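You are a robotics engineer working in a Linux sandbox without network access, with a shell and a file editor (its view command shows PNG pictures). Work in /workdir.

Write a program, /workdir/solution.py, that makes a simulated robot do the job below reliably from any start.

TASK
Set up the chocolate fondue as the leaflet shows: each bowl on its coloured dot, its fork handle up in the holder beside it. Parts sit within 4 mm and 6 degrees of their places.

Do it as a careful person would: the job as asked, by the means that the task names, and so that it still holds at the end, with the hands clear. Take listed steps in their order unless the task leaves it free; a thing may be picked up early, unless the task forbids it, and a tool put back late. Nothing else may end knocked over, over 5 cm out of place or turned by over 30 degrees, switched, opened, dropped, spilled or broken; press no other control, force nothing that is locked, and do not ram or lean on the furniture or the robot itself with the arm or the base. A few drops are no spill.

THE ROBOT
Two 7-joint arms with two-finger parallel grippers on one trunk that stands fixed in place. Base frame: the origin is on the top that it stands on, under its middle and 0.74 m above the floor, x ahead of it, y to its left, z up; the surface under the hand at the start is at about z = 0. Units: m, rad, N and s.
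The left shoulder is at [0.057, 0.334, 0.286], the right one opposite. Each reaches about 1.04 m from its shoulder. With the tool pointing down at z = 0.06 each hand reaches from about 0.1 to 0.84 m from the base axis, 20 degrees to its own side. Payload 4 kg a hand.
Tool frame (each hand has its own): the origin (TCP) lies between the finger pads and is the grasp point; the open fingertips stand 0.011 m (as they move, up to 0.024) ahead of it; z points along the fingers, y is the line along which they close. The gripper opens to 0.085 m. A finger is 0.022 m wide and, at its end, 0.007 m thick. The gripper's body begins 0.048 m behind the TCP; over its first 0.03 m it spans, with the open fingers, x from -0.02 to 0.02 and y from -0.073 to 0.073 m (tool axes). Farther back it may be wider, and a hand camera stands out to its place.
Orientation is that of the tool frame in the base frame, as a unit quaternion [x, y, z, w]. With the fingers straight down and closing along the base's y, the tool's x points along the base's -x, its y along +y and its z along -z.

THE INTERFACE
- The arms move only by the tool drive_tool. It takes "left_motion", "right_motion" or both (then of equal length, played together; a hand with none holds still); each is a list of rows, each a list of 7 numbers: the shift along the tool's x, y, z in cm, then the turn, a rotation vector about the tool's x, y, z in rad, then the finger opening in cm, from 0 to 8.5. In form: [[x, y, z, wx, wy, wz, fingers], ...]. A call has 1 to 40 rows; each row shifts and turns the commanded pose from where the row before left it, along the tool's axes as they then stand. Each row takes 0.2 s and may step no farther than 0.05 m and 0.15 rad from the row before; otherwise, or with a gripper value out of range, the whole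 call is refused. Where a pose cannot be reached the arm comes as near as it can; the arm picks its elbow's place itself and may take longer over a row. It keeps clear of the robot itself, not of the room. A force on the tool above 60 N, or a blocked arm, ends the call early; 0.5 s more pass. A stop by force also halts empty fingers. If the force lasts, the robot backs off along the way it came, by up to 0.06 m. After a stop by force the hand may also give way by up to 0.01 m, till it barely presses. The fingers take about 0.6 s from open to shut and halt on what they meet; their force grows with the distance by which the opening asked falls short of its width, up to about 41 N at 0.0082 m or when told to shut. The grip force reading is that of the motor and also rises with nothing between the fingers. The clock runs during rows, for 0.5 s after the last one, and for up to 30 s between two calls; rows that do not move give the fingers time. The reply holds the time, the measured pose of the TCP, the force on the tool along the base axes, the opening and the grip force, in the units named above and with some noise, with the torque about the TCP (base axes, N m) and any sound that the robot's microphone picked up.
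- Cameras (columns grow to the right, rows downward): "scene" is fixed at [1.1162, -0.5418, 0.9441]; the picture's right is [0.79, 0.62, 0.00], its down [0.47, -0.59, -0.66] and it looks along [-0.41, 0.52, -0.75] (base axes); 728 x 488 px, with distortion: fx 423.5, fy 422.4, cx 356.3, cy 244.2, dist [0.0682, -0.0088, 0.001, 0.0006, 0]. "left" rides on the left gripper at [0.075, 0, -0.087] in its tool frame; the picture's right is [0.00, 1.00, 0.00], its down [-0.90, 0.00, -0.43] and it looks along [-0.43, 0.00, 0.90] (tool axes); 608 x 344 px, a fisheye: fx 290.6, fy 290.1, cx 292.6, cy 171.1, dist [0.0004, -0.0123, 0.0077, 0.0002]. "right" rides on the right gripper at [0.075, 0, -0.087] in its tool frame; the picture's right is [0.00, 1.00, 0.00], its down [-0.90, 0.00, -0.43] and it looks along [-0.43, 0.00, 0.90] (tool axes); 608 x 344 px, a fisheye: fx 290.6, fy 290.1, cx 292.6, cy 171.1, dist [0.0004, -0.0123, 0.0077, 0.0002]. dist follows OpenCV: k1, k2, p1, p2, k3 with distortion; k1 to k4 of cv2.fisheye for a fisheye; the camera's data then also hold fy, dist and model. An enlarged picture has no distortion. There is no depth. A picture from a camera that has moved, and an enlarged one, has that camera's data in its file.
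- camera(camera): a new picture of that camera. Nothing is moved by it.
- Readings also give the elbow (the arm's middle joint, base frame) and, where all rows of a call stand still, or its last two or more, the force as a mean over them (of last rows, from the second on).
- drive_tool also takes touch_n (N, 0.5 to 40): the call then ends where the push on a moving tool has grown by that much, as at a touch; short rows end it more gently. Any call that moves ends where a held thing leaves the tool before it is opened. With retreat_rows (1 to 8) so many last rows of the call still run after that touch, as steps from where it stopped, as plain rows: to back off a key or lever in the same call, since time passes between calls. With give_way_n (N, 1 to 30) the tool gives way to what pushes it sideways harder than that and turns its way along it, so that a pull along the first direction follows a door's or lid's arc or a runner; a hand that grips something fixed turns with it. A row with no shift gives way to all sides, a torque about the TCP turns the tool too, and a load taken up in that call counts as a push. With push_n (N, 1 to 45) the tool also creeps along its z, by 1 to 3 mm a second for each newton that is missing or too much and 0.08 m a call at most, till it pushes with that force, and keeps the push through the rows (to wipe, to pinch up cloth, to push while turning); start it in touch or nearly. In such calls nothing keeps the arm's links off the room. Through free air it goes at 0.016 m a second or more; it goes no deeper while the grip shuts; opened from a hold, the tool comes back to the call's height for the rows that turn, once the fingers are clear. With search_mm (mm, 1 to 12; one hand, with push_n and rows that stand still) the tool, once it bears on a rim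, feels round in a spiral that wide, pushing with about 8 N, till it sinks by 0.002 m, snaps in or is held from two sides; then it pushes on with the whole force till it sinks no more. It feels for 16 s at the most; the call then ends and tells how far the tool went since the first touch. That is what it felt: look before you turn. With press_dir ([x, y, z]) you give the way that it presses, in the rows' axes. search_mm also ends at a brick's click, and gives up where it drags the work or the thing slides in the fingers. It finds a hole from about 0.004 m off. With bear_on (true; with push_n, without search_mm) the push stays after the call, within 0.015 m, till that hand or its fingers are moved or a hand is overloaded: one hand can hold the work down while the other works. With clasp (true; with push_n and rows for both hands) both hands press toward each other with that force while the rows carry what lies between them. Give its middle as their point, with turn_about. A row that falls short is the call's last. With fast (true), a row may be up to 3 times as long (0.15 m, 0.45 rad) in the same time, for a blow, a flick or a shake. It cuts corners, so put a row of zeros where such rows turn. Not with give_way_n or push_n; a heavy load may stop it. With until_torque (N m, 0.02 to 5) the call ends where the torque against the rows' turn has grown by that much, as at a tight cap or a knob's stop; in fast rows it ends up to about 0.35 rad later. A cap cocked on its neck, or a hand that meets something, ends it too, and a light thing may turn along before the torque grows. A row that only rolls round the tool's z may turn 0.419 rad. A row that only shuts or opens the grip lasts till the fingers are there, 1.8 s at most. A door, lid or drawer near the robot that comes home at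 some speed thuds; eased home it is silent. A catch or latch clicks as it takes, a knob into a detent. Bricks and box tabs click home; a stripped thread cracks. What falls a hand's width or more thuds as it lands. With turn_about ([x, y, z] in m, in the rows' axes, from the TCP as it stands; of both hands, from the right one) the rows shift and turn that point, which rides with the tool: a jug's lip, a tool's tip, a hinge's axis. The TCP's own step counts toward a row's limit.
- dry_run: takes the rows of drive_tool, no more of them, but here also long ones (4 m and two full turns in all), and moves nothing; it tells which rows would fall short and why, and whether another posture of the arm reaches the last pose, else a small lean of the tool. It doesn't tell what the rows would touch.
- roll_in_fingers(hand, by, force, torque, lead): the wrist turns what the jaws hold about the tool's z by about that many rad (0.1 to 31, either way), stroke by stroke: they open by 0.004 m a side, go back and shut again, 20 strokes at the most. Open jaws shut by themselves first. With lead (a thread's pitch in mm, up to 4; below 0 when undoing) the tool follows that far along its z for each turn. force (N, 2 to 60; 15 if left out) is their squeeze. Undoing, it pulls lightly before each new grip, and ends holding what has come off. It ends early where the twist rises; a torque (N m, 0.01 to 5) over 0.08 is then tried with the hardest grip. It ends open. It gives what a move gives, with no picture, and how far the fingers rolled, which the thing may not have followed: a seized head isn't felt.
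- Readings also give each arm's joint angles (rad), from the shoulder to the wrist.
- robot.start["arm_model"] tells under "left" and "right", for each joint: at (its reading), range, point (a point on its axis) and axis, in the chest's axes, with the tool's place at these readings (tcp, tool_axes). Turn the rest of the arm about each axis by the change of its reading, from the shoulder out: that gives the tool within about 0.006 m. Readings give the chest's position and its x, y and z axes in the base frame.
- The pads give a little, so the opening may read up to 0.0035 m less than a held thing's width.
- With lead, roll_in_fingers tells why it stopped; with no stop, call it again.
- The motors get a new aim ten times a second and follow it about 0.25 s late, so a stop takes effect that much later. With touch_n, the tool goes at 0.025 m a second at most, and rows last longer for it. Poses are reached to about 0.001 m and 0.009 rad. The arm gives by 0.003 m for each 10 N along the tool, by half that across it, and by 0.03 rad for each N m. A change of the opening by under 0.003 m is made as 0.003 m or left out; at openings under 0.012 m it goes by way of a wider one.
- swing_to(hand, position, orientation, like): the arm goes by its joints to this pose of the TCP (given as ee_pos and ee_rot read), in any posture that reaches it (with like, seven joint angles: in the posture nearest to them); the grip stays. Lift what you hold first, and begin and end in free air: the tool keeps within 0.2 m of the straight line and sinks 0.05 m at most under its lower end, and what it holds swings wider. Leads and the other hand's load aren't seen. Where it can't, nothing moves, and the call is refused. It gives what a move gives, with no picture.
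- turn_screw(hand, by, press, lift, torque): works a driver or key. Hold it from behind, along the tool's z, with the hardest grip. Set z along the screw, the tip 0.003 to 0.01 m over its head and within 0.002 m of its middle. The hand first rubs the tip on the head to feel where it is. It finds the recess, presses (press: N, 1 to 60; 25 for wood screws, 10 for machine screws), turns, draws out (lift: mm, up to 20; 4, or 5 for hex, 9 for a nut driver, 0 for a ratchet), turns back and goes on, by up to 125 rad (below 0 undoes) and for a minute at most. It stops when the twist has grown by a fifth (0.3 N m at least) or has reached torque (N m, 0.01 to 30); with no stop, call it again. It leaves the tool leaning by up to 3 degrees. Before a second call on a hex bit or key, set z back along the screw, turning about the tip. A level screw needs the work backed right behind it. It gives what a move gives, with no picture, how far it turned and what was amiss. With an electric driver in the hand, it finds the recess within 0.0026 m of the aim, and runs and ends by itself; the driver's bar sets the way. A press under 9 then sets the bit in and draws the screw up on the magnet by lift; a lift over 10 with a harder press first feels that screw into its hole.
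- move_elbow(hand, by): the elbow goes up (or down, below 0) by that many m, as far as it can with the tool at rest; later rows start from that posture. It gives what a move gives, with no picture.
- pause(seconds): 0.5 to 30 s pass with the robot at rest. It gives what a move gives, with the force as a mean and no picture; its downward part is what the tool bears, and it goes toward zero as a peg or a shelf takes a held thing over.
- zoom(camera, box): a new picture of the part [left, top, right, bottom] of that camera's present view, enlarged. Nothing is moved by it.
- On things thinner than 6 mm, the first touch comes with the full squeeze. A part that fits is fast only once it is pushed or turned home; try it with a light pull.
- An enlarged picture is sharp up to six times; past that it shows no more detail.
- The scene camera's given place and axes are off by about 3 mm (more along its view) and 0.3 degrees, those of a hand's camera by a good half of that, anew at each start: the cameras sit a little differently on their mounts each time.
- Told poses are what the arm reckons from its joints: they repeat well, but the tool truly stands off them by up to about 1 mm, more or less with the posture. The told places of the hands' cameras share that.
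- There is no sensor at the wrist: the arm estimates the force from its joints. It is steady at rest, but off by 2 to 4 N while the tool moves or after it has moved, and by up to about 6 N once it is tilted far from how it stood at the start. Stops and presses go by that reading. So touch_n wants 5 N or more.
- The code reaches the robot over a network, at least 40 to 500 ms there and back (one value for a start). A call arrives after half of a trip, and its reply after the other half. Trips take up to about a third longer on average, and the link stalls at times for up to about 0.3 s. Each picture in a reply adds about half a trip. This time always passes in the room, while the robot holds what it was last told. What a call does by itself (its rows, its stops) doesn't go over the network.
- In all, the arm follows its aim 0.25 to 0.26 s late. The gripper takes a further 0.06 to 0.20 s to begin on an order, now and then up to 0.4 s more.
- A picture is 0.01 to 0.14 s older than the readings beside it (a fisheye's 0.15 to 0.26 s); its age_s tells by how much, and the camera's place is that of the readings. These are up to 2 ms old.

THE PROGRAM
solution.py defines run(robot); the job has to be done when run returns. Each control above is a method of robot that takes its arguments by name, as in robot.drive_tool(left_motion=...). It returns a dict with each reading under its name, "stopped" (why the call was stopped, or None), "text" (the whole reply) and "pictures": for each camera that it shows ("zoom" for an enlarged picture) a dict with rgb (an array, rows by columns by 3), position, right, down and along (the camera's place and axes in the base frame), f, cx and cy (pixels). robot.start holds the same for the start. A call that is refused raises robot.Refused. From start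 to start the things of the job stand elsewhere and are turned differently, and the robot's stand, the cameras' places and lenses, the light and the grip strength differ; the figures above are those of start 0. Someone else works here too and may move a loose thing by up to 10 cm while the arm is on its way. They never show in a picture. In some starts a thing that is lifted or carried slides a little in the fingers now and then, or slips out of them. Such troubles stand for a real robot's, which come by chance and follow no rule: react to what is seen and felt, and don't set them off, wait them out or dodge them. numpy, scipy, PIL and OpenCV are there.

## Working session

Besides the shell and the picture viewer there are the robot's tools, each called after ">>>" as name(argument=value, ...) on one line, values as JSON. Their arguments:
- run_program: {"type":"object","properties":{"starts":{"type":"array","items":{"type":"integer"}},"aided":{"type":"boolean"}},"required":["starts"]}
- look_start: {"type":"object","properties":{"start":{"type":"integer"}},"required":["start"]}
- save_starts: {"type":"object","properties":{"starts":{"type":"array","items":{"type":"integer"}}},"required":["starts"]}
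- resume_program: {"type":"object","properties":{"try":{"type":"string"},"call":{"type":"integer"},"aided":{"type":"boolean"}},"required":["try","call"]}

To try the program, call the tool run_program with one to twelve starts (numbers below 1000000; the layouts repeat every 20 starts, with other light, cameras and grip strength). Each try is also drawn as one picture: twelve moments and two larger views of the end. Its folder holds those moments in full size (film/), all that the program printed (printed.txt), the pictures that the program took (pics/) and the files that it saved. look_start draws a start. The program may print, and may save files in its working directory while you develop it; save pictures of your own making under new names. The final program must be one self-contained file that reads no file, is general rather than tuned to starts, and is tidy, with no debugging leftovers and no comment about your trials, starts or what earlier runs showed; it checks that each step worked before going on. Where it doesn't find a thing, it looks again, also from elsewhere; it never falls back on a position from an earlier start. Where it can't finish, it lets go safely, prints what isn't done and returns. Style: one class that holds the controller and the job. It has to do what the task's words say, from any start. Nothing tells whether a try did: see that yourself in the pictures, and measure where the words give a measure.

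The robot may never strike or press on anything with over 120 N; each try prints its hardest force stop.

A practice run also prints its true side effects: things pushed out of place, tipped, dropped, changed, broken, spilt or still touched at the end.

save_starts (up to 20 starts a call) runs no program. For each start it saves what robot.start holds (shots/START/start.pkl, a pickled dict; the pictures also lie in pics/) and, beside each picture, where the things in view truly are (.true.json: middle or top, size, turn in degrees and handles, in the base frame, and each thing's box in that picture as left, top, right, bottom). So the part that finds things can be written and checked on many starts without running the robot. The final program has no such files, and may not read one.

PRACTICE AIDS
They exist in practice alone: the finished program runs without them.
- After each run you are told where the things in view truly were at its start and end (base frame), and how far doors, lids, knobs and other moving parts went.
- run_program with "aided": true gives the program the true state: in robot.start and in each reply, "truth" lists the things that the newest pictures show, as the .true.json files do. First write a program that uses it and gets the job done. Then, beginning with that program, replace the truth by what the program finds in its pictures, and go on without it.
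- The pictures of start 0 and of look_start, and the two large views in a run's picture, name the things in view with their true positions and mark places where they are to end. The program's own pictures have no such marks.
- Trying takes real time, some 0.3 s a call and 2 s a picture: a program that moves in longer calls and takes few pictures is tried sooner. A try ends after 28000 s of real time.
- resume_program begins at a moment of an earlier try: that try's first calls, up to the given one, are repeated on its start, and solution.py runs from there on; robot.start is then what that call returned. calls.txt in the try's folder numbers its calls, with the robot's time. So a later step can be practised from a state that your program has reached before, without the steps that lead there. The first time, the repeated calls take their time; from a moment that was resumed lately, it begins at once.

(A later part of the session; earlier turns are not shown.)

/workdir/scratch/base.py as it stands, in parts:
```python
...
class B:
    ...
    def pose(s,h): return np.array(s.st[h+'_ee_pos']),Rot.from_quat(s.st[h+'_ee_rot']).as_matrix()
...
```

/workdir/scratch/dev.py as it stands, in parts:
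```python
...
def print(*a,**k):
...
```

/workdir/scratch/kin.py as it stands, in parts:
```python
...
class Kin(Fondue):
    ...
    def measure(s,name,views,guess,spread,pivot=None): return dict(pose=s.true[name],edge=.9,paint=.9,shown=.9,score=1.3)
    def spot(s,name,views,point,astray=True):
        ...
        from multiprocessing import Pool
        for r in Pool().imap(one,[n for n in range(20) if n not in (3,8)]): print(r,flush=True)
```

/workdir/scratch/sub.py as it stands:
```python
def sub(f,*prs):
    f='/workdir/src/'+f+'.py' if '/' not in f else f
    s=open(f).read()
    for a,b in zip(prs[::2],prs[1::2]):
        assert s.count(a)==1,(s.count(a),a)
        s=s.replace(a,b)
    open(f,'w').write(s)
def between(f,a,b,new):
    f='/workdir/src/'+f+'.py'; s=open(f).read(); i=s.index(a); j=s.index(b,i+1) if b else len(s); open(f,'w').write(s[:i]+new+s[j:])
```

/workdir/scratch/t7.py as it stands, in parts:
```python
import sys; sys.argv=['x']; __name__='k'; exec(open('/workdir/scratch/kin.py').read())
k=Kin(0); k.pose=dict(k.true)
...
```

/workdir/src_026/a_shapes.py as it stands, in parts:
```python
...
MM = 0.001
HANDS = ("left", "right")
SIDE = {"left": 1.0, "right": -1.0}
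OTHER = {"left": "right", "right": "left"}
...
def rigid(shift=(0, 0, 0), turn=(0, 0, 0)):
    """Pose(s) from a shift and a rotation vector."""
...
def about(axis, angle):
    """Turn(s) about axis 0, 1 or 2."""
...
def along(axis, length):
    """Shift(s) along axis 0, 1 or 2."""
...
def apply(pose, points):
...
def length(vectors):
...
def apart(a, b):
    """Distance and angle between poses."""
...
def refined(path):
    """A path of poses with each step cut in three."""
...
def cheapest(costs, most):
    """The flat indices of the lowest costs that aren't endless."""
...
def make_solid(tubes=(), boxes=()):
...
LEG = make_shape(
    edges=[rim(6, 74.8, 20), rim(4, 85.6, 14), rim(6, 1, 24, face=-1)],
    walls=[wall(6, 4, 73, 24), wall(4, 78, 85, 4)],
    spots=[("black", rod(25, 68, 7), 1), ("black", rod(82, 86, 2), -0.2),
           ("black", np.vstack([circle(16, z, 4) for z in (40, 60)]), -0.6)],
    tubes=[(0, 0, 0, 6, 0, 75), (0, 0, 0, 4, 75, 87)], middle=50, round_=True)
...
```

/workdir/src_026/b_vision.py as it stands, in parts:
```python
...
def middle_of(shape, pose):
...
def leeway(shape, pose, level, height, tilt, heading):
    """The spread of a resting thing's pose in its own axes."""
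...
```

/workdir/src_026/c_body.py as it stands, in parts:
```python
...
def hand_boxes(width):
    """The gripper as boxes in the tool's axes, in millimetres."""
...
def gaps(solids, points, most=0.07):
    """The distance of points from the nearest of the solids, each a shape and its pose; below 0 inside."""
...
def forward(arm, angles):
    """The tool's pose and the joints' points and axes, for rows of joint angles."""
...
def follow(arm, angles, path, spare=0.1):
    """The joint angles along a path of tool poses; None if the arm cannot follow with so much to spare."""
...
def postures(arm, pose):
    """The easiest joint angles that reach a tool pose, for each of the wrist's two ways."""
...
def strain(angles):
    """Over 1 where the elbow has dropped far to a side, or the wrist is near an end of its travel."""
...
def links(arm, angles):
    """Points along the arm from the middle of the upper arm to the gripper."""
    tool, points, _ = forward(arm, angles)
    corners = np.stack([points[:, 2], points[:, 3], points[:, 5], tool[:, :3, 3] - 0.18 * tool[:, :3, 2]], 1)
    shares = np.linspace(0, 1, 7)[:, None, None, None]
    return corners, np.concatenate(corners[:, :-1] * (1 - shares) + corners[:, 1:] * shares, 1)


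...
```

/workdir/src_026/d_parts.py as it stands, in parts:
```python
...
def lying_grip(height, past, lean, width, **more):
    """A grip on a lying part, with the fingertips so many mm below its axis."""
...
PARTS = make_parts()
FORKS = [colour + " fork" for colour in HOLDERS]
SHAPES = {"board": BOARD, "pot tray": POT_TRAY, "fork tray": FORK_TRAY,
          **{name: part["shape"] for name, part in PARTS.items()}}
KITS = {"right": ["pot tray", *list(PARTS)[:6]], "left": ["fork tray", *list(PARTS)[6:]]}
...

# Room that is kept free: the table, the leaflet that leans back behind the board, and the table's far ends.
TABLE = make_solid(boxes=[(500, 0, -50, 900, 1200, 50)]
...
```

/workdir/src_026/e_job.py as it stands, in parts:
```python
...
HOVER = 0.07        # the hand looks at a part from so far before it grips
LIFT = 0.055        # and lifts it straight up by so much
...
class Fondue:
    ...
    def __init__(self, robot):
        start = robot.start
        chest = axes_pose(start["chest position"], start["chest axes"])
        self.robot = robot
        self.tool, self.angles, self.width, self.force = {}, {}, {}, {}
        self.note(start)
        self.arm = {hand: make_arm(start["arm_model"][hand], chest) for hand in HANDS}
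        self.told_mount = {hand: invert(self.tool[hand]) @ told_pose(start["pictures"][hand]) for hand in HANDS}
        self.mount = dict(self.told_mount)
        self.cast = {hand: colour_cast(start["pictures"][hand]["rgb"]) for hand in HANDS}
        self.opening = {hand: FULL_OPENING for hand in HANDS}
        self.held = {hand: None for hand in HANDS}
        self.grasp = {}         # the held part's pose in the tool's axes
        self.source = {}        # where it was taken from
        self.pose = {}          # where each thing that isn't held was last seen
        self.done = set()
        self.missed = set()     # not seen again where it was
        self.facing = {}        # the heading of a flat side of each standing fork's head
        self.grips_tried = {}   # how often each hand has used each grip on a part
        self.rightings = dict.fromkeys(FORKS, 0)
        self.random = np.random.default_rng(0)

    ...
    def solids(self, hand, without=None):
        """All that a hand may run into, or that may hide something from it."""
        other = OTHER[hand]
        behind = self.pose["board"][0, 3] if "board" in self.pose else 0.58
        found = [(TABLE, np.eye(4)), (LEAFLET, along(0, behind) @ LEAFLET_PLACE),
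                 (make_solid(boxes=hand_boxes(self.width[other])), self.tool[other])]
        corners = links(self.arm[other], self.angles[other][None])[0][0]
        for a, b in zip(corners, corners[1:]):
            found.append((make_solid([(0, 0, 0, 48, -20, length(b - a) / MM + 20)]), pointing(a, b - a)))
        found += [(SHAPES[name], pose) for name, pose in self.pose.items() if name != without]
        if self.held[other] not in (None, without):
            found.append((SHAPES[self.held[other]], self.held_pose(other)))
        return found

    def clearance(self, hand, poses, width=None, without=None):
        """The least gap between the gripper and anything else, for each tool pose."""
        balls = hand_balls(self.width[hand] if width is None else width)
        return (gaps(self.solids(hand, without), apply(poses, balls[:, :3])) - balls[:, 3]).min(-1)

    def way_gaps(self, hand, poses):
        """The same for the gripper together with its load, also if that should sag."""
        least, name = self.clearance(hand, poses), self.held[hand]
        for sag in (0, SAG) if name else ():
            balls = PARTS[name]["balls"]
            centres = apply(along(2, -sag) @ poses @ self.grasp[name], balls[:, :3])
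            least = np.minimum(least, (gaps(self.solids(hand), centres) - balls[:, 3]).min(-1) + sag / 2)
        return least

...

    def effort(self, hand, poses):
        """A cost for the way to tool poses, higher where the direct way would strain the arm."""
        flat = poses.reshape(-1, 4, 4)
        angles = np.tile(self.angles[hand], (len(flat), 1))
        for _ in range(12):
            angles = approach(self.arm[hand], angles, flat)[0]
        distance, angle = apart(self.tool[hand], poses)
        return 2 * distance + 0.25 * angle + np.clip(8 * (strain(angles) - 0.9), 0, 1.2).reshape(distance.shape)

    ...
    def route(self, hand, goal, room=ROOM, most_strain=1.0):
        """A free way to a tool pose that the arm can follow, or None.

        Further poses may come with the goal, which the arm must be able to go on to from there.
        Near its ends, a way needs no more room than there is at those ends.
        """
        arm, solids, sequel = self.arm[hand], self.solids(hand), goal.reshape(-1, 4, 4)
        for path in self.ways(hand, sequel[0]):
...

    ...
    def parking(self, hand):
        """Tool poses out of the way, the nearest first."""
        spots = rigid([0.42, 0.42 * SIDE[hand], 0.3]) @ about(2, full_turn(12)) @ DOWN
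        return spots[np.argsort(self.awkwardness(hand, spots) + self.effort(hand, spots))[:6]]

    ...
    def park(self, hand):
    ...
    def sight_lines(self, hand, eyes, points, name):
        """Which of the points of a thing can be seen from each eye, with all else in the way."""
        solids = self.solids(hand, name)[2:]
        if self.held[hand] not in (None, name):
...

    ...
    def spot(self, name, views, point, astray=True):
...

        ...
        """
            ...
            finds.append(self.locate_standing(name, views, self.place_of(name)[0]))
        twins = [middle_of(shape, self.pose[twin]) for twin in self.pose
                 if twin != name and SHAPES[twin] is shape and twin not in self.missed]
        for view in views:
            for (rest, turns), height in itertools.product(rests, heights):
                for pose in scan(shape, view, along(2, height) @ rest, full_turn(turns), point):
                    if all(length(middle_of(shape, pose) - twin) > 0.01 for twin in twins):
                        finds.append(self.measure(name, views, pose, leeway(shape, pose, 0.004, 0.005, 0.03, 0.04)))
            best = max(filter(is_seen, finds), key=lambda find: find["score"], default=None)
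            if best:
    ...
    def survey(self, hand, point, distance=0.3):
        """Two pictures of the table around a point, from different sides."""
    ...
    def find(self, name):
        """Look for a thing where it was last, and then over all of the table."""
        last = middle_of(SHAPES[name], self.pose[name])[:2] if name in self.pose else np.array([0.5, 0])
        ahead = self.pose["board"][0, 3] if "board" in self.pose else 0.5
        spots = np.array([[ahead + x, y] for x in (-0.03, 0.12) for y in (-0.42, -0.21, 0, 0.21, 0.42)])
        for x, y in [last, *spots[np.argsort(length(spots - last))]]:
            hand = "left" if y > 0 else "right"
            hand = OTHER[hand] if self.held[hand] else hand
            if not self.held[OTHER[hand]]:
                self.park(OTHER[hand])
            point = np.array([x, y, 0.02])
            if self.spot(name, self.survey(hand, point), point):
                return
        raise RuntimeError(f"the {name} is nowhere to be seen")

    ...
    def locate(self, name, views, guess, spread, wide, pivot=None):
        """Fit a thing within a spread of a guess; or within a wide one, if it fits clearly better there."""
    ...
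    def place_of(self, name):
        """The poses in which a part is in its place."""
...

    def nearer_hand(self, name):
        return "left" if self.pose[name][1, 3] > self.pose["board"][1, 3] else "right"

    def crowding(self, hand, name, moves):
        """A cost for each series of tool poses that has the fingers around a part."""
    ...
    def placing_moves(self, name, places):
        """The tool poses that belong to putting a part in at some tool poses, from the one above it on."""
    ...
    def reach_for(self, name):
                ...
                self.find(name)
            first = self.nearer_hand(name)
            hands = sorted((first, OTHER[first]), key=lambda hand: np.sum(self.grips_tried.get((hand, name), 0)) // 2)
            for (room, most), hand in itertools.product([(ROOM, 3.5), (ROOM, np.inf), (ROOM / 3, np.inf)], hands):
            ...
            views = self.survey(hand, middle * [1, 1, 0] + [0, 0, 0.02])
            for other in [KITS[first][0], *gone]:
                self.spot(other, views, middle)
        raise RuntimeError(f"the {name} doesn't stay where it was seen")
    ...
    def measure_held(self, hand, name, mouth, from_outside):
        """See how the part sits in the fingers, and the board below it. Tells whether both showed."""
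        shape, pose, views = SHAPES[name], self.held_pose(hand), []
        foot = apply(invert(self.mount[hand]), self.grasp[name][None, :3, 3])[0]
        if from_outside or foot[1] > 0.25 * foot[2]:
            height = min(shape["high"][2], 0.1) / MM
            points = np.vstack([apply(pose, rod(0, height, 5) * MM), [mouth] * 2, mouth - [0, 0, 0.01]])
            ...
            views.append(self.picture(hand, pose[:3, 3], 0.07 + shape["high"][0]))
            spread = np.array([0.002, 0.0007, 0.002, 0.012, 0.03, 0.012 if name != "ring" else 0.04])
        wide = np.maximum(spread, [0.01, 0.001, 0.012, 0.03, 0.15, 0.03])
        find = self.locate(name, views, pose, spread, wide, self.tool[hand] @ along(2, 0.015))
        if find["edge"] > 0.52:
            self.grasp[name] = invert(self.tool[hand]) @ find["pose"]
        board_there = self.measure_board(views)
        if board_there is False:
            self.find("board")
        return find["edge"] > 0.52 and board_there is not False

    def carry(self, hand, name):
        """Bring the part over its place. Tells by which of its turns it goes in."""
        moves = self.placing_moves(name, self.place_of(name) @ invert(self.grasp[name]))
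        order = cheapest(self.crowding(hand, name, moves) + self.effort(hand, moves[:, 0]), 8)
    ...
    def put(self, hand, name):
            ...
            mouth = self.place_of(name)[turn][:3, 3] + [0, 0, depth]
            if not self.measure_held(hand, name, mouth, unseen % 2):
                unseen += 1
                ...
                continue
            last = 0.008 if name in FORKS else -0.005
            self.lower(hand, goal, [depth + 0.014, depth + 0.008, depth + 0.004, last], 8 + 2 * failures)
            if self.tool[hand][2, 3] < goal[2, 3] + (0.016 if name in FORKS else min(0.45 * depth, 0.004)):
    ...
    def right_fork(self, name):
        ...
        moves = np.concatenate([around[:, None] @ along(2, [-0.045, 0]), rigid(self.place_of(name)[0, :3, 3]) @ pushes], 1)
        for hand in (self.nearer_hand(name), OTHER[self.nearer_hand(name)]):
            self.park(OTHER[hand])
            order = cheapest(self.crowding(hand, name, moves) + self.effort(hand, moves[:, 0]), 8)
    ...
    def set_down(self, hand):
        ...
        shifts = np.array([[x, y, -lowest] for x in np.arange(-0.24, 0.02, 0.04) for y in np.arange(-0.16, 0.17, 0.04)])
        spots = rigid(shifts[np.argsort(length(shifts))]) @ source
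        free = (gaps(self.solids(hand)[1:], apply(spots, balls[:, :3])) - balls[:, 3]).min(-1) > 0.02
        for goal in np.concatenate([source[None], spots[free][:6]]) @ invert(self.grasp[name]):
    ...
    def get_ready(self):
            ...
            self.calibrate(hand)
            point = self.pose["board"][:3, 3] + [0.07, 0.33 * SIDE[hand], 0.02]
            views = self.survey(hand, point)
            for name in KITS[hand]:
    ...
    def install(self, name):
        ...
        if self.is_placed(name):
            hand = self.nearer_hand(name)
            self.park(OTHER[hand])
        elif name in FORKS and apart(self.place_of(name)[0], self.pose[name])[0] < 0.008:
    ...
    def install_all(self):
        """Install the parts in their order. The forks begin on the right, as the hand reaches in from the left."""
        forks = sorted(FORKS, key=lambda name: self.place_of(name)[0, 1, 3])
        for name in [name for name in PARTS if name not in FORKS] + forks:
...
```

View /workdir/scratch/a.png

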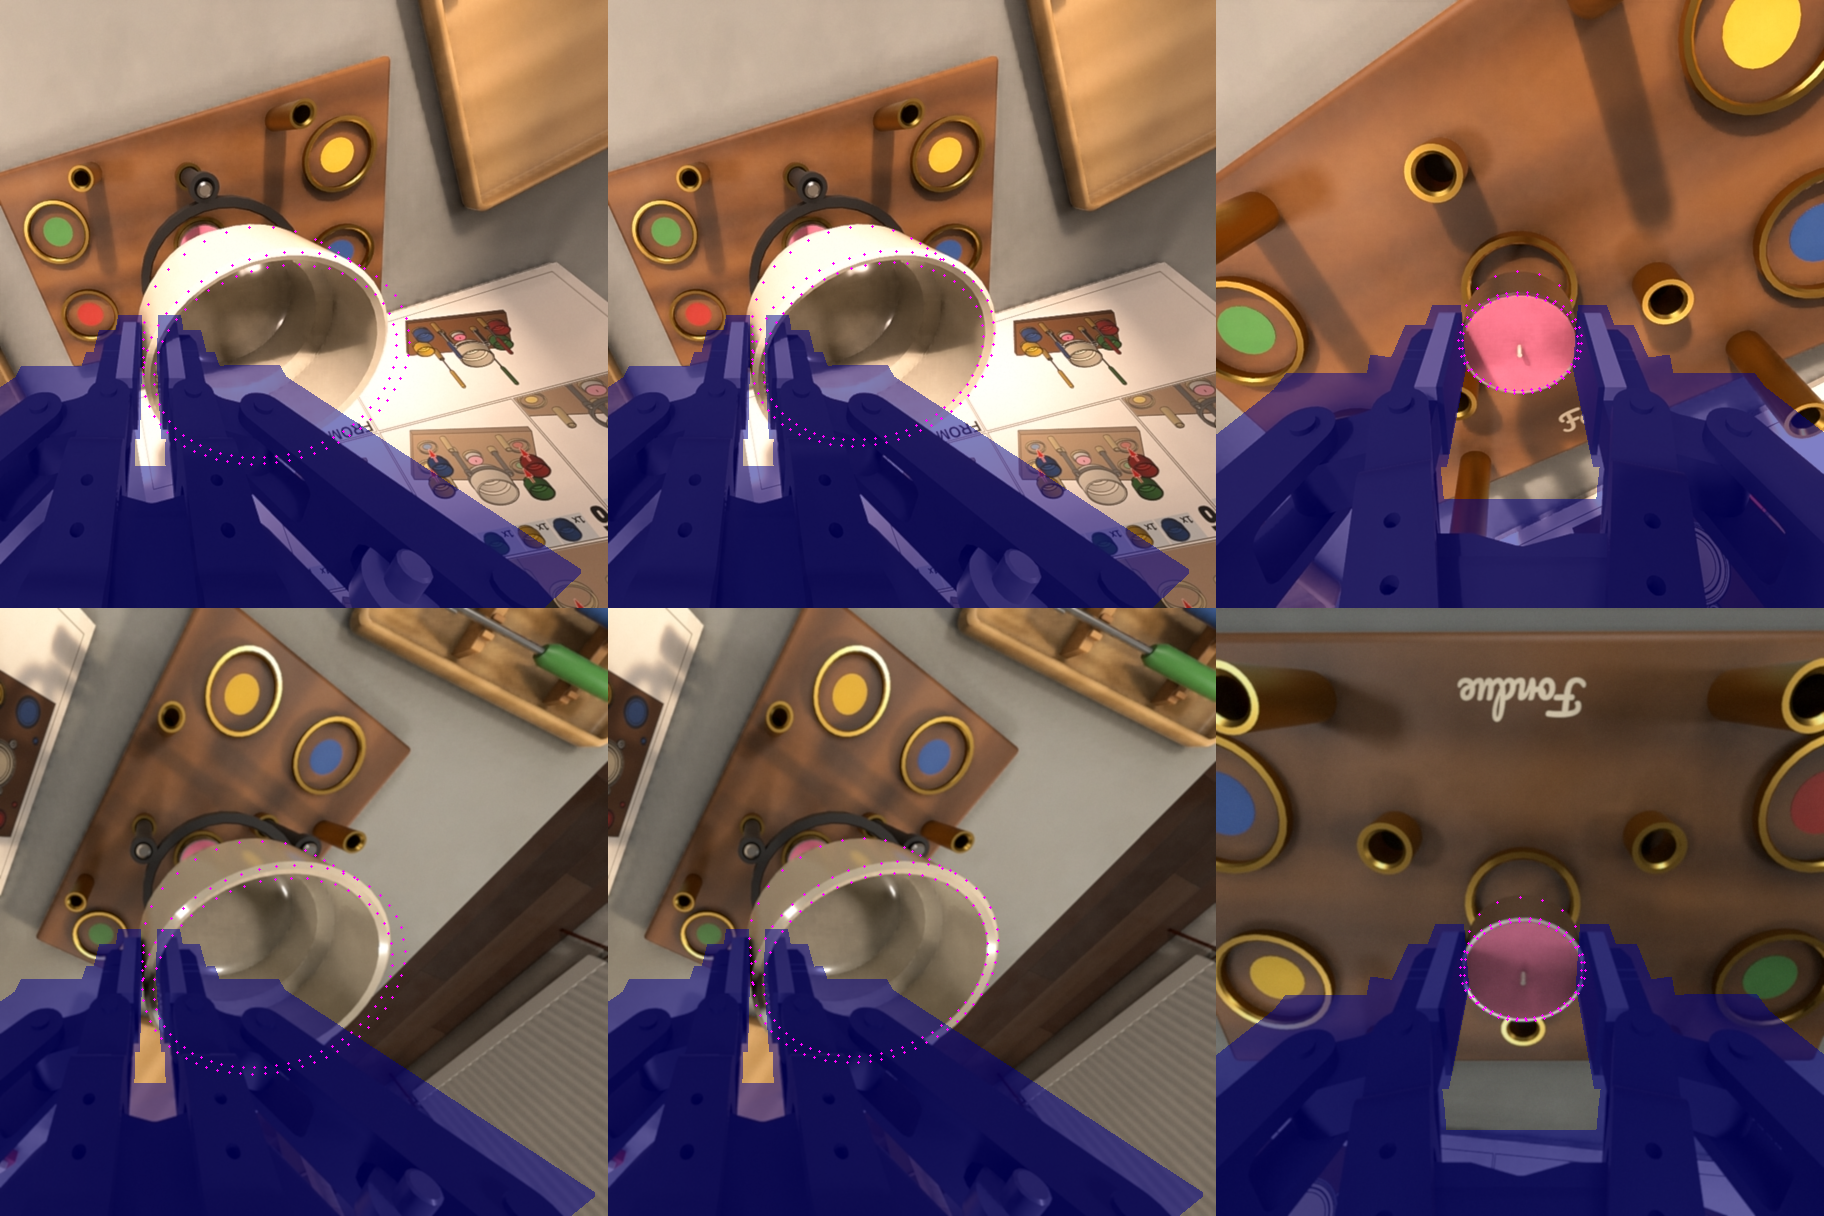

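```bash
cd /workdir && cat > scratch/ed.py <<'E'
from sub import *
between('d_parts','# Room that is kept free',None,'''# Room that is kept free. The trays and the board stand in a row; its axes are the board's, with x away from the robot.
# The leaflet leans back behind the board, and other people's things lie at the table's ends.
TALLEST = 272
TABLE = make_solid(boxes=[(0, 0, -200, 2000, 2000, 200)])
LEAFLET = make_solid(boxes=[(-168, 0, -60, 168, 330, 60)])
LEAFLET_PLACE = rigid([-0.11, 0, 0], [0, np.radians(54), 0])
CLUTTER = make_solid(boxes=[(-365, 0, 0, 57, 330, TALLEST)]
                     + [(0, side * 850, 0, 600, 300, 70) for side in (-1, 1)]
                     + [(-340, side * 830, 0, 260, 300, TALLEST) for side in (-1, 1)])
POLE = make_solid([(0, 0, 0, 25, 0, 1000), (0, 0, 0, 70, 0, 140)])
''')
sub('e_job',
'''        self.done = set()
''','''        self.row = along(0, 0.5)
        self.keep_out = [(TABLE, along(2, TALLEST * MM))]
        self.done = set()
''',
'''        """All that a hand may run into, or that may hide something from it."""
        other = OTHER[hand]
        behind = self.pose["board"][0, 3] if "board" in self.pose else 0.58
        found = [(TABLE, np.eye(4)), (LEAFLET, along(0, behind) @ LEAFLET_PLACE),
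                 (make_solid(boxes=hand_boxes(self.width[other])), self.tool[other])]
        corners = links(self.arm[other], self.angles[other][None])[0][0]
        for a, b in zip(corners, corners[1:]):
''','''        """All known things that a hand may run into, or that may hide something from it."""
        other = OTHER[hand]
        found = [(POLE, np.eye(4)), (make_solid(boxes=hand_boxes(self.width[other])), self.tool[other])]
        own, corners = (links(self.arm[each], self.angles[each][None])[0][0] for each in (hand, other))
        for a, b in [own[:2], *zip(corners, corners[1:])]:
''',
'''        return (gaps(self.solids(hand, without), apply(poses''','''        return (gaps(self.keep_out + self.solids(hand, without), apply(poses''',
'''            least = np.minimum(least, (gaps(self.solids(hand), centres) - balls[:, 3]).min(-1) + sag / 2)
''','''            gap = gaps(self.keep_out + self.solids(hand), centres) - balls[:, 3]
            least = np.minimum(least, gap.min(-1) + sag / 2)
''',
'''self.arm[hand], self.solids(hand), goal.reshape''','''self.arm[hand], self.keep_out + self.solids(hand), goal.reshape''',
'''rigid([0.42, 0.42 * SIDE[hand], 0.3])''','''rigid([0.42, 0.42 * SIDE[hand], 0.32])''',
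'''solids = self.solids(hand, name)[2:]''','''solids = self.solids(hand, name)''',
'''    def effort(self, hand, poses):''','''    def nearer_hand(self, point):
        """The hand whose shoulder is nearer to a point, unless it is too near."""
        reach = {hand: length((point - self.arm[hand]["points"][1])[:2]) for hand in HANDS}
        return min(HANDS, key=lambda hand: reach[hand] + (reach[hand] < 0.27))

    def effort(self, hand, poses):''',
'''    def nearer_hand(self, name):
        return "left" if self.pose[name][1, 3] > self.pose["board"][1, 3] else "right"

''','',
'''            first = self.nearer_hand(name)
''','''            first = self.nearer_hand(middle_of(SHAPES[name], self.pose[name]))
''',
'''        for hand in (self.nearer_hand(name), OTHER[self.nearer_hand(name)]):
''','''        first = self.nearer_hand(self.pose[name][:3, 3])
        for hand in (first, OTHER[first]):
''',
'''            hand = self.nearer_hand(name)
''','''            hand = self.nearer_hand(self.pose[name][:3, 3])
''',
'''            for other in [KITS[first][0], *gone]:
''','''            for other in [kit[0] for kit in KITS.values() if name in kit] + gone:
''',
'''                    if all(length(middle_of(shape, pose) - twin) > 0.01 for twin in twins):
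                        finds.append(self.measure(name, views, pose, leeway(shape, pose, 0.004, 0.005, 0.03, 0.04)))
''','''                    find = self.measure(name, views, pose, leeway(shape, pose, 0.004, 0.005, 0.03, 0.04))
                    if gaps(twins, middle_of(shape, find["pose"])) > 0.005:
                        finds.append(find)
''',
'''        twins = [middle_of(shape, self.pose[twin]) for twin in self.pose
                 if twin != name and SHAPES[twin] is shape and twin not in self.missed]
''','''        twins = [(shape, pose) for twin, pose in self.pose.items()
                 if twin != name and SHAPES[twin] is shape and twin not in self.missed]
''',
'''        last = middle_of(SHAPES[name], self.pose[name])[:2] if name in self.pose else np.array([0.5, 0])
        ahead = self.pose["board"][0, 3] if "board" in self.pose else 0.5
        spots = np.array([[ahead + x, y] for x in (-0.03, 0.12) for y in (-0.42, -0.21, 0, 0.21, 0.42)])
        for x, y in [last, *spots[np.argsort(length(spots - last))]]:
            hand = "left" if y > 0 else "right"
            hand = OTHER[hand] if self.held[hand] else hand
            if not self.held[OTHER[hand]]:
                self.park(OTHER[hand])
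            point = np.array([x, y, 0.02])
            if self.spot(name, self.survey(hand, point), point):
                return
''','''        last = middle_of(SHAPES[name], self.pose.get(name, self.row))
        spots = apply(self.row, np.array([[x, y, 0] for x in (-0.03, 0.12) for y in (-0.42, -0.21, 0, 0.21, 0.42)]))
        for x, y, _ in [last, *spots[np.argsort(length(spots - last))]]:
            point = np.array([x, y, 0.02])
            hand = self.nearer_hand(point)
            hand = OTHER[hand] if self.held[hand] else hand
            if not self.held[OTHER[hand]]:
                self.park(OTHER[hand])
            if self.spot(name, self.survey(hand, point, 0.41 if name == "board" else 0.3), point):
                return
''',
'''        self.find("board")
        for hand in ("left", "right"):
''','''        self.find("board")
        board = self.pose["board"]
        self.row = board @ about(2, np.pi * (board[:3, 0] @ board[:3, 3] < 0))
        self.keep_out = [(TABLE, np.eye(4)), (LEAFLET, self.row @ LEAFLET_PLACE), (CLUTTER, self.row)]
        for hand in HANDS:
''',
'''            point = self.pose["board"][:3, 3] + [0.07, 0.33 * SIDE[hand], 0.02]
''','''            point = apply(self.row, np.array([[0.07, 0.33 * SIDE[hand], 0.02]]))[0]
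''',
'''key=lambda name: self.place_of(name)[0, 1, 3])''','''key=lambda name: self.place_of(name)[0, :3, 3] @ self.row[:3, :3] @ [-0.1, 1, 0])''',
'''        spots = rigid(shifts[np.argsort(length(shifts))]) @ source
        free = (gaps(self.solids(hand)[1:], apply(''','''        spots = rigid(shifts[np.argsort(length(shifts))] @ self.row[:3, :3].T) @ source
        free = (gaps(self.keep_out[1:] + self.solids(hand), apply(''',
# in-hand measurement
'''        if from_outside or foot[1] > 0.25 * foot[2]:
''','''        from_outside = from_outside or foot[1] > 0.25 * foot[2]
        if from_outside:
''',
'''            spread = np.array([0.002, 0.0007, 0.002, 0.012, 0.03, 0.012 if name != "ring" else 0.04])
        wide = np.maximum(spread, [0.01, 0.001, 0.012, 0.03, 0.15, 0.03])
        find = self.locate(name, views, pose, spread, wide, self.tool[hand] @ along(2, 0.015))
        if find["edge"] > 0.52:
''','''            droop = 0.04 if name in ("ring", "pot") else 0.012
            spread = np.array([0.002, 0.0007, 0.002, droop, 0.03, droop])
        wide = np.maximum(2 * spread, [0.01, 0, 0.012, 0, 0.15, 0])
        find = self.locate(name, views, pose, spread, wide, self.tool[hand] @ along(2, 0.015))
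        seen = find["edge"] > 0.52 and (from_outside or shape is not LEG or apart(pose, find["pose"])[0] < 0.003)
        if seen:
''',
'''        """See how the part sits in the fingers, and the board below it. Tells whether both showed."""
''','''        """See how the part sits in the fingers, and the board below it. Tells whether both showed.

        The hand's own camera doesn't see a fork's foot, and can't tell a leg's slide from its lean.
        """
''',
'''        return find["edge"] > 0.52 and board_there is not False''','''        return seen and board_there is not False''',
'''self.measure_held(hand, name, mouth, unseen % 2)''','''self.measure_held(hand, name, mouth, (unseen + failures // 2) % 2)''',
'''            last = 0.008 if name in FORKS else -0.005
''','''            last = 0.008 if name in FORKS else -0.009
''','''last], 8 + 2 * failures)''','''last], min(8 + 2 * failures, 12))''',
)
sub('c_body','''    """Points along the arm from the middle of the upper arm to the gripper."""
    tool, points, _ = forward(arm, angles)
    corners = np.stack([points[:, 2], points[:, 3], points[:, 5], tool[:, :3, 3] - 0.18 * tool[:, :3, 2]], 1)
    shares = np.linspace(0, 1, 7)[:, None, None, None]
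    return corners, np.concatenate(corners[:, :-1] * (1 - shares) + corners[:, 1:] * shares, 1)
''','''    """The arm's corners from its foot to the gripper, and points along it from the middle of the upper arm on."""
    tool, points, _ = forward(arm, angles)
    points[:, 0, 2], points[:, 6] = 0, tool[:, :3, 3] - 0.18 * tool[:, :3, 2]
    corners, shares = points[:, [0, 1, 2, 3, 5, 6]], np.linspace(0, 1, 7)[:, None, None, None]
    return corners, np.concatenate(corners[:, 2:-1] * (1 - shares) + corners[:, 3:] * shares, 1)
''')
sub('/workdir/scratch/kin.py','[n for n in range(20) if n not in (3,8)]','[23,28]+[n for n in range(20) if n not in (3,8)]')
E
cd scratch && python3 ed.py && cd .. && (OMP_NUM_THREADS=1 python3 scratch/kin.py 23 & OMP_NUM_THREADS=1 python3 scratch/kin.py 28; wait)
```

```text
23 board [0.4  0.08] llrrrllllll-128l-128l-105l-120 sim 691s cpu 24s top [60, 92, 121, 91, 133, 130, 160, 159, 90, 60, 331, 231, 188, 90] ['The fondue is set up.'] ['strained left green fork None', 'strained left yellow fork None']
28 board [0.4  0.09] llrrrllllll31l-127l-112lll-119 sim 766s cpu 54s top [60, 62, 61, 92, 133, 130, 160, 159, 90, 60, 380, 331, 187, 319] ['yellow fork: the left arm finds no free way', 'yellow fork: the left arm finds no free way', 'The fondue is set up.'] ['tight left red fork None', 'strained left blue fork None', 'noway left yellow fork 6', 'noway left yellow fork 6', 'noway left yellow fork 6', 'noway left yellow fork 6', 'noway left yellow fork 5', 'noway left yellow fork 5']
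```

```bash
cd /workdir && OMP_NUM_THREADS=1 python3 scratch/kin.py 28 v | sed -n '/PICK red fork/,$p' | cut -c1-150 | head -70; cat scratch/t2.py
```

```text
PICK red fork
   drive left 10 [0.698 0.159 0.111] [ 0.2  1.  -0.1  0.8  0.1  1.3  0.5]
PUT left red fork
   drive left 43 [ 0.388 -0.023  0.249] [ 1.5  1.   0.2  1.6  1.1  1.7 -2.6]
   drive right 15 [ 0.45  -0.03   0.277] [ 0.7  0.6  0.3  1.2 -0.4  1.6 -0.7]
   drive right 20 [0.412 0.035 0.277] [0.9 0.7 0.  1.  0.1 1.7 0.5]
   drive left 16 [ 0.388 -0.023  0.184] [ 1.5  1.1  0.1  1.6  1.1  1.6 -2.7]
   drive left 16 [ 0.352 -0.028  0.173] [ 1.7  1.1  0.1  1.8  1.2  1.5 -2.9]
   drive left 12 [ 0.379 -0.02   0.173] [ 1.6  1.1  0.1  1.9  1.3  1.5 -2.9]
   drive right 11 [0.379 0.029 0.311] [ 0.9  0.5 -0.1  1.2  0.3  1.6  1. ]
   drive right 23 [ 0.453 -0.013  0.311] [ 0.7  0.7  0.3  0.9 -0.3  1.8 -0.5]
PICK green fork
   drive right 13 [ 0.42 -0.42  0.32] [ 0.2  0.2  0.5  1.7 -0.1  1.3  0.3]
   drive left 31 [0.66  0.112 0.112] [ 0.3  1.1 -0.4  0.7  0.4  1.5  0.3]
PUT left green fork
   drive left 40 [0.306 0.108 0.251] [-0.7  1.2 -1.1  1.9 -0.4  1.2  2.1]
   drive right 16 [0.304 0.044 0.277] [ 0.9  0.2  0.1  1.7 -0.3  1.  -2.1]
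   drive right 44 [0.246 0.092 0.277] [ 0.9  0.4 -0.6  1.6  0.5  1.2  1.5]
   drive left 16 [0.306 0.108 0.186] [-0.7  1.3 -1.   1.9 -0.3  1.1  2.2]
   drive left 15 [0.338 0.127 0.173] [-0.5  1.4 -1.   1.6 -0.2  1.5  2.1]
   drive left 12 [0.316 0.109 0.173] [-0.5  1.4 -1.   1.6 -0.2  1.4  2.1]
   drive right 20 [ 0.368 -0.035  0.237] [-0.2  0.7 -0.6  1.8 -0.7  1.1  2.2]
PICK blue fork
   drive right 15 [ 0.42 -0.42  0.32] [-0.4  0.2 -0.2  1.6  0.   1.3  1.8]
   elbow left [-0.   1.1 -0.   1.6 -0.7  1.8  2.8]
   drive left 29 [0.646 0.172 0.111] [ 0.6  0.9  0.7  1.2 -0.6  1.2  0.9]
PUT left blue fork
   elbow left [ 0.3  0.9  0.2  1.2 -0.1  1.1  0.7]
   drive left 28 [0.508 0.105 0.206] [-0.4  1.3 -0.6  1.4 -0.8  1.5  2.3]
   drive right 28 [0.51  0.039 0.277] [ 0.6  0.6  0.1  1.2 -0.3  1.3 -1.8]
   drive right 42 [0.455 0.07  0.277] [ 0.4  0.6 -0.9  1.4  0.7  1.2  2.2]
   drive left 16 [0.508 0.105 0.141] [-0.4  1.4 -0.6  1.3 -0.7  1.5  2.4]
   drive left 16 [0.533 0.131 0.173] [-0.3  1.4 -0.6  0.9 -0.6  1.9  2.2]
   drive left 12 [0.517 0.108 0.173] [-0.3  1.4 -0.6  1.  -0.6  1.8  2.2]
   drive right 9 [0.405 0.087 0.289] [ 0.7  0.5 -0.7  1.6  1.   1.2  1.4]
   drive right 23 [ 0.527 -0.057  0.237] [-0.5  1.  -1.1  1.5 -0.2  0.9  1.6]
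PICK yellow fork
   drive right 13 [ 0.42 -0.42  0.32] [-1.   0.3 -0.9  1.6  0.2  1.4  1.6]
   elbow right [-0.8  0.2 -0.7  1.6  0.1  1.3  1.7]
   elbow left [-0.1  1.4 -0.   0.9 -1.   2.1  2.4]
   drive left 25 [0.692 0.211 0.111] [ 0.5  1.   0.7  1.  -0.6  1.3  1. ]
PUT left yellow fork
   elbow left [ 0.3  1.   0.2  1.  -0.1  1.2  0.7]
   drive left 23 [0.42 0.42 0.32] [-0.   0.2  0.2  1.7 -0.   1.3  1.3]
yellow fork: the left arm finds no free way
   drive left 24 [0.692 0.211 0.096] [ 0.3  1.   0.2  1.  -0.2  1.2  0.7]
   drive left 19 [0.692 0.211 0.045] [ 0.3  1.   0.2  1.  -0.2  1.1  0.7]
PICK yellow fork
PUT left yellow fork
   drive left 25 [0.42 0.42 0.32] [-0.1  0.2  0.2  1.7 -0.   1.3  1.3]
yellow fork: the left arm finds no free way
   drive left 25 [0.719 0.181 0.098] [ 0.2  1.   0.1  0.9 -0.2  1.1  0.7]
   drive left 19 [0.719 0.181 0.047] [ 0.2  1.   0.1  1.  -0.2  1.   0.8]
PICK yellow fork
   drive left 14 [0.42 0.42 0.32] [-0.1  0.2  0.2  1.7 -0.   1.3  1.3]
   elbow right [-0.8  0.2 -0.7  1.6  0.1  1.3  1.7]
   drive left 14 [0.721 0.179 0.111] [ 0.3  1.1  0.2  0.7 -0.1  1.4  0.7]
PUT left yellow fork
   drive left 24 [0.401 0.209 0.249] [-0.7  1.1 -0.6  1.6 -0.6  1.6  2.4]
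   drive right 15 [0.417 0.048 0.202] [-0.4  0.9 -1.1  1.9 -0.5  0.5  1.8]
   drive right 27 [0.346 0.176 0.277] [ 0.8  0.6 -0.7  1.3  0.7  1.2  2. ]
   drive left 16 [0.401 0.209 0.184] [-0.6  1.2 -0.6  1.6 -0.5  1.6  2.5]
   drive left 16 [0.429 0.232 0.173] [-0.5  1.4 -0.6  1.2 -0.4  1.9  2.4]
   drive left 12 [0.41  0.212 0.173] [-0.5  1.3 -0.6  1.3 -0.4  1.8  2.4]
   drive right 20 [0.465 0.066 0.237] [-0.1  1.  -0.9  1.3 -0.3  1.1  1.8]
   drive left 21 [0.42 0.42 0.32] [-0.5  0.2 -0.3  1.6  0.1  1.3  1.8]
   drive right 14 [0.296 0.127 0.319] [ 0.9  0.6 -0.6  1.2  0.6  1.6  1.3]
   drive right 17 [ 0.42 -0.42  0.32] [-0.3  0.2 -0.1  1.6  0.   1.3  1.8]
The fondue is set up.
28 board [0.4  0.09] llrrrllllll31l-127l-112lll-119 sim 766s cpu 55s top [60, 62, 61, 92, 133, 130, 160, 159, 90, 60, 380, 331, 187, 319] [] ['tight l
from kin import *
k=Kin(19); L=layout(19); k.pose=dict(L); k.done=set(list(PARTS)[:10])
for n in k.done: k.pose[n]=k.place_of(n)[0]
k.true=dict(k.pose); k.park('right'); k.park('left')
print([(n,np.round(k.place_of(n)[0,:2,3],3)) for n in FORKS])
name='yellow fork'; part=PARTS[name]
for pre in (0,1):
  if pre: k.pose['blue fork']=k.place_of('blue fork')[0]
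  for hand in ['left']:
    places=k.place_of(name)[:,None]@part['grips']; c=k.crowding(hand,name,k.placing_moves(name,places))
    for t,s in zip(*np.unravel_index(cheapest(c,8),c.shape)):
        mv=k.placing_moves(name,places[t,s]); ps=postures(k.arm[hand],mv[0])
        print(hand,t,s,'cost %.1f'%c[t,s],'head %.0f'%np.degrees(np.arctan2(*places[t,s][1::-1,2])),'gap %.0f'%(1000*k.clearance(hand,mv,.018,name).min()),[(np.round(p,1).tolist(),round(1000*gaps(k.solids(hand),links(k.arm[hand],p[None])[1]).min()),follow(k.arm[hand],p,refined(mv)) is not None) for p in ps])
    print(k.plan_pick('left',name,ROOM,np.inf) is not None)
grips = part["turns"][:, None] @ part["grips"]; picks=k.pose[name]@grips
moves = np.stack([picks @ along(2, -HOVER), picks @ along(2, -0.02), picks, along(2, LIFT) @ picks], -3)
t=np.argmin(picks[:,1,2,2]); print(np.round(length(k.wrist_reach('left',moves[t])),3)); print(k.crowding('left',name,moves[t]), np.round(k.pose[name][:3,3],3))
del k.pose['blue fork']
places=k.place_of(name)[:,None]@part['grips']; mv=k.placing_moves(name,places)
for t in range(24):
    hd=np.degrees(np.arctan2(*places[t,1][1::-1,2]))
    if -140<hd<20: print('%.0f'%hd,np.round(length(k.wrist_reach('left',mv[t,2])),2),np.round(1000*k.clearance('left',mv[t,2],.018,name)),np.round(1000*k.clearance('left',mv[t,0],.018,name)))
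print(np.round(k.tool['right'][:3,3],2))
```

```bash
cd /workdir/scratch && cat > t2.py <<'E'
from kin import *
for n in (28,23):
    k=Kin(n); k.get_ready(); k.done=set(list(PARTS)[:10])
    for m in k.done: k.pose[m]=k.place_of(m)[0]
    k.true=dict(k.pose); k.park('right'); k.park('left')
    G=[(h,s,f) for f in (0,np.pi) for h in (158,135) for s in (-.12,0,.12,.25)]
    for name in ['red fork','green fork','blue fork','yellow fork']:
        part=PARTS[name]; grips=np.array([lying_grip(h,5.5,np.pi/2-s,12)@about(2,f) for h,s,f in G]); hand='left'
        places=k.place_of(name)[:,None]@grips; mv=k.placing_moves(name,places); c=k.crowding(hand,name,mv)
        picks=k.pose[name]@part['turns'][:,None]@grips
        for s in range(len(G)):
            p=picks[np.argmin(picks[:,s,2,2]),s]; pc=k.crowding(hand,name,np.stack([p@along(2,-HOVER),p,along(2,LIFT)@p])[None])[0]
            if not np.isfinite(pc): continue
            out=[]
            for t in cheapest(c[:,s],5):
                res=[]
                for q in postures(k.arm[hand],mv[t,s,0]):
                    tr=follow(k.arm[hand],q,refined(mv[t,s]))
                    res.append('x' if tr is None else '%d/%.2f'%(1000*gaps(k.keep_out+k.solids(hand),links(k.arm[hand],tr)[1]).min(),strain(tr).max()))
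                out.append('%d(%.1f):%s'%(np.degrees(np.arctan2(*places[t,s][1::-1,2])),c[t,s],','.join(res)))
            print(n,name[:4],np.round(G[s],2).tolist(),'pick %.1f'%pc,len(postures(k.arm[hand],p)),*out)
        k.pose[name]=k.place_of(name)[0]
E
python3 t2.py
```

```text
28 red  [158.0, -0.12, 0.0] pick 3.0 2 31(0.6):27/0.93,-18/0.95 53(1.6):-9/1.03 38(2.3):-10/0.91,8/1.02 60(3.9): 46(4.1):-9/0.93
28 red  [158, 0, 0] pick 3.1 2 31(0.3):18/0.93,-10/0.92 -134(1.2):x,x 53(1.8):-9/1.01 -141(2.1):x 60(4.1):
28 red  [158.0, 0.12, 0.0] pick 4.7 1 31(0.2):22/0.89,-17/0.95 -134(0.4):50/1.03,x -126(0.9):55/0.93,70/1.03 23(1.1):23/0.97,-6/0.89 53(1.3):-12/0.98
28 red  [158.0, -0.12, 3.14] pick 3.9 2 31(0.6):-15/0.84,-16/1.02 53(1.6):-9/1.02 38(2.3):-14/0.92,-12/1.02 60(3.9): 46(4.1):-15/1.00
28 red  [158.0, 0.0, 3.14] pick 4.0 2 31(0.3):-19/0.82,15/1.05 53(1.8):-11/0.99 -134(2.2):x,x -141(3.5):x 60(4.1):x
28 red  [158.0, 0.12, 3.14] pick 5.6 2 31(0.2):-21/0.79,8/1.03 -134(0.4):39/1.02,x 23(1.1):-10/0.73,x 53(1.3):-11/0.97 -126(1.6):70/0.98,70/1.04
28 gree [158.0, -0.12, 0.0] pick 3.1 2 68(0.2):x 83(0.2): 90(0.3): 76(0.4): 60(0.5):16/1.00
28 gree [158, 0, 0] pick 3.2 2 83(0.2): 90(0.2): 68(0.2):-12/1.04 98(0.3): -126(0.4):27/0.86,70/1.07
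28 gree [158.0, 0.12, 0.0] pick 3.1 1 83(0.2): 90(0.2): -126(0.2):70/0.90 53(0.2):42/0.88 68(0.2):-20/1.01
28 gree [158.0, -0.12, 3.14] pick 4.0 2 60(0.5):21/0.99 83(0.5): 68(0.5):x 76(0.5): 90(1.7):
28 gree [158.0, 0.0, 3.14] pick 4.2 2 83(0.2): 68(0.2):-12/1.03 90(0.3): 76(0.4): 98(0.4):
28 gree [158.0, 0.12, 3.14] pick 4.1 2 83(0.2): 90(0.2): 53(0.2):49/0.87 68(0.2):-16/1.01 -126(0.3):70/0.87
28 blue [158.0, -0.12, 0.0] pick 2.2 2 -111(0.2):14/1.03,x -104(0.2):23/0.93,x -119(1.5):x
28 blue [158, 0, 0] pick 2.3 2 -111(0.2):30/1.00,x -104(0.2):42/0.90,68/1.02 -96(0.3):63/0.96,28/0.90 -119(1.2):x,x
28 blue [158.0, 0.12, 0.0] pick 3.2 1 -111(0.2):46/0.97,x -104(0.2):58/0.87,70/0.99 -96(0.2):52/0.88,70/0.94 -119(0.8):x,x
28 blue [158.0, -0.12, 3.14] pick 3.1 2 -111(0.5):6/1.01,x -104(0.5):45/1.01,x -119(1.7):x
28 blue [158.0, 0.0, 3.14] pick 3.2 2 -111(0.2):23/0.99,x -104(0.2):61/0.97,67/1.01 -96(0.3):62/0.89,52/1.05 -119(1.2):x,x
28 blue [158.0, 0.12, 3.14] pick 4.2 2 -111(0.2):38/0.96,x -104(0.2):70/0.94,70/0.98 -96(0.2):70/0.86,70/0.98 -119(0.8):x,x
28 yell [158.0, -0.12, 0.0] pick 1.5 2 -134(0.2):x -126(0.2):x -141(0.2): -149(0.9): -156(1.7):
28 yell [158, 0, 0] pick 1.9 2 -134(0.2):x -126(0.2):x -141(0.2): -119(0.4):35/1.00 -149(0.5):
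28 yell [158.0, -0.12, 3.14] pick 2.3 2 -134(0.2):x -141(0.3): -149(1.1): -126(1.2):x -156(2.0):
28 yell [158.0, 0.0, 3.14] pick 2.7 2 -134(0.2):x -141(0.2): -126(0.3):x -149(0.5): -156(1.4):
23 red  [158.0, -0.12, 0.0] pick 3.5 2 29(0.4):26/0.93,-16/0.96
23 red  [158, 0, 0] pick 3.6 2 29(0.2):16/0.93,-8/0.92 -135(1.7):x,x
23 red  [158.0, 0.12, 0.0] pick 3.5 1 29(0.2):20/0.89,-17/0.94 22(0.5):27/0.97,-8/0.89 -135(0.6):x,x -127(0.9):49/0.95,70/1.04 52(5.5):-11/0.99
23 red  [158.0, -0.12, 3.14] pick 4.2 2 29(0.4):-16/0.84,-16/1.02
23 red  [158.0, 0.0, 3.14] pick 4.4 2 29(0.2):-21/0.82,16/1.05 -135(2.7):x,x
23 red  [158.0, 0.12, 3.14] pick 4.3 2 29(0.2):-20/0.79,9/1.02 22(0.5):-12/0.73,3/1.07 -135(0.6):35/1.04,x -127(1.6):69/1.00,70/1.04 52(5.5):-11/0.98
23 gree [158.0, -0.12, 0.0] pick 2.5 2 82(0.2): 67(0.2):x 89(0.3): 75(0.8): 59(1.0):14/1.00
23 gree [158, 0, 0] pick 2.6 2 89(0.2): 82(0.2): 67(0.3):-13/1.04 -127(0.4):24/0.85,70/1.07 52(0.5):33/0.91
23 gree [158.0, 0.12, 0.0] pick 2.5 1 89(0.2): 82(0.2): -127(0.2):70/0.89 67(0.4):-22/1.02 52(0.4):41/0.88
23 gree [158.0, 0.25, 0.0] pick 2.9 1 -127(0.2):70/0.88,70/1.03 -120(0.2):70/0.90,70/1.01 82(0.2): 89(0.2): -135(0.2):70/0.87
23 gree [158.0, -0.12, 3.14] pick 3.3 2 82(0.5): 67(0.5):x 75(0.8): 59(1.0):19/0.99 89(1.7):
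23 gree [158.0, 0.0, 3.14] pick 3.5 2 82(0.2): 67(0.3):-12/1.04 89(0.3): 52(0.5):42/0.90 75(0.8):
23 gree [158.0, 0.12, 3.14] pick 3.4 2 89(0.2): 82(0.2): -127(0.3):70/0.88 67(0.4):-17/1.02 52(0.4):22/0.90
23 gree [158.0, 0.25, 3.14] pick 3.8 2 -135(0.2):70/0.90 -127(0.2):70/0.84,70/1.06 82(0.2): 89(0.2): -120(0.2):70/0.78,70/1.08
23 blue [158.0, -0.12, 0.0] pick 2.0 2 -112(0.2):11/1.04,x -105(0.2):21/0.94,x -120(2.1):x
23 blue [158, 0, 0] pick 2.0 2 -112(0.2):27/1.01,x -105(0.2):39/0.91,64/1.02 -97(0.3):63/0.96,25/0.90 -120(1.8):x,x
23 blue [158.0, 0.12, 0.0] pick 2.2 1 -112(0.2):42/0.98,x -105(0.2):55/0.88,70/0.99 -97(0.2):50/0.88,70/0.94 -120(1.4):x,x
23 blue [158.0, 0.25, 0.0] pick 3.5 1 -112(0.2):60/0.95,x -90(0.2):70/0.88,57/0.89 -97(0.2):70/0.86,70/0.94 -105(0.2):70/0.85,70/0.98 -120(1.0):x,x
23 blue [158.0, -0.12, 3.14] pick 2.8 2 -112(0.5):3/1.03,x -105(0.5):42/1.01,x -120(2.3):x
23 blue [158.0, 0.0, 3.14] pick 2.9 2 -112(0.2):19/1.00,x -105(0.2):58/0.98,64/1.02 -97(0.3):62/0.90,47/1.05 -120(1.8):x,x
23 blue [158.0, 0.12, 3.14] pick 3.1 2 -112(0.2):35/0.97,x -105(0.2):70/0.95,70/0.99 -97(0.2):70/0.86,70/0.98 -120(1.4):x,x
23 blue [158.0, 0.25, 3.14] pick 4.4 2 -112(0.2):52/0.94,70/1.03 -90(0.2):70/0.75,70/0.99 -97(0.2):70/0.83,70/0.99 -105(0.2):70/0.86,70/0.99 -120(1.0):x,x
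23 yell [158.0, -0.12, 0.0] pick 1.7 2 -135(0.2):x -127(0.2):x -142(0.4): -150(1.5):
23 yell [158, 0, 0] pick 1.7 2 -135(0.2):x -127(0.2):x -142(0.2): -120(0.4):33/1.01 -150(1.1):
23 yell [158.0, 0.12, 0.0] pick 2.8 1 -135(0.2):x -127(0.2):x -120(0.2):47/0.98 -142(0.2): -150(0.8):
23 yell [158.0, -0.12, 3.14] pick 2.3 2 -135(0.2):x -142(0.6): -127(1.2):x -150(1.7):
23 yell [158.0, 0.0, 3.14] pick 2.4 2 -135(0.2):x -142(0.2): -127(0.3):x -150(1.1): -157(2.0):
23 yell [158.0, 0.12, 3.14] pick 3.6 2 -135(0.2):x -127(0.2):x -142(0.2): -120(0.7):50/0.98 -150(0.8):
```

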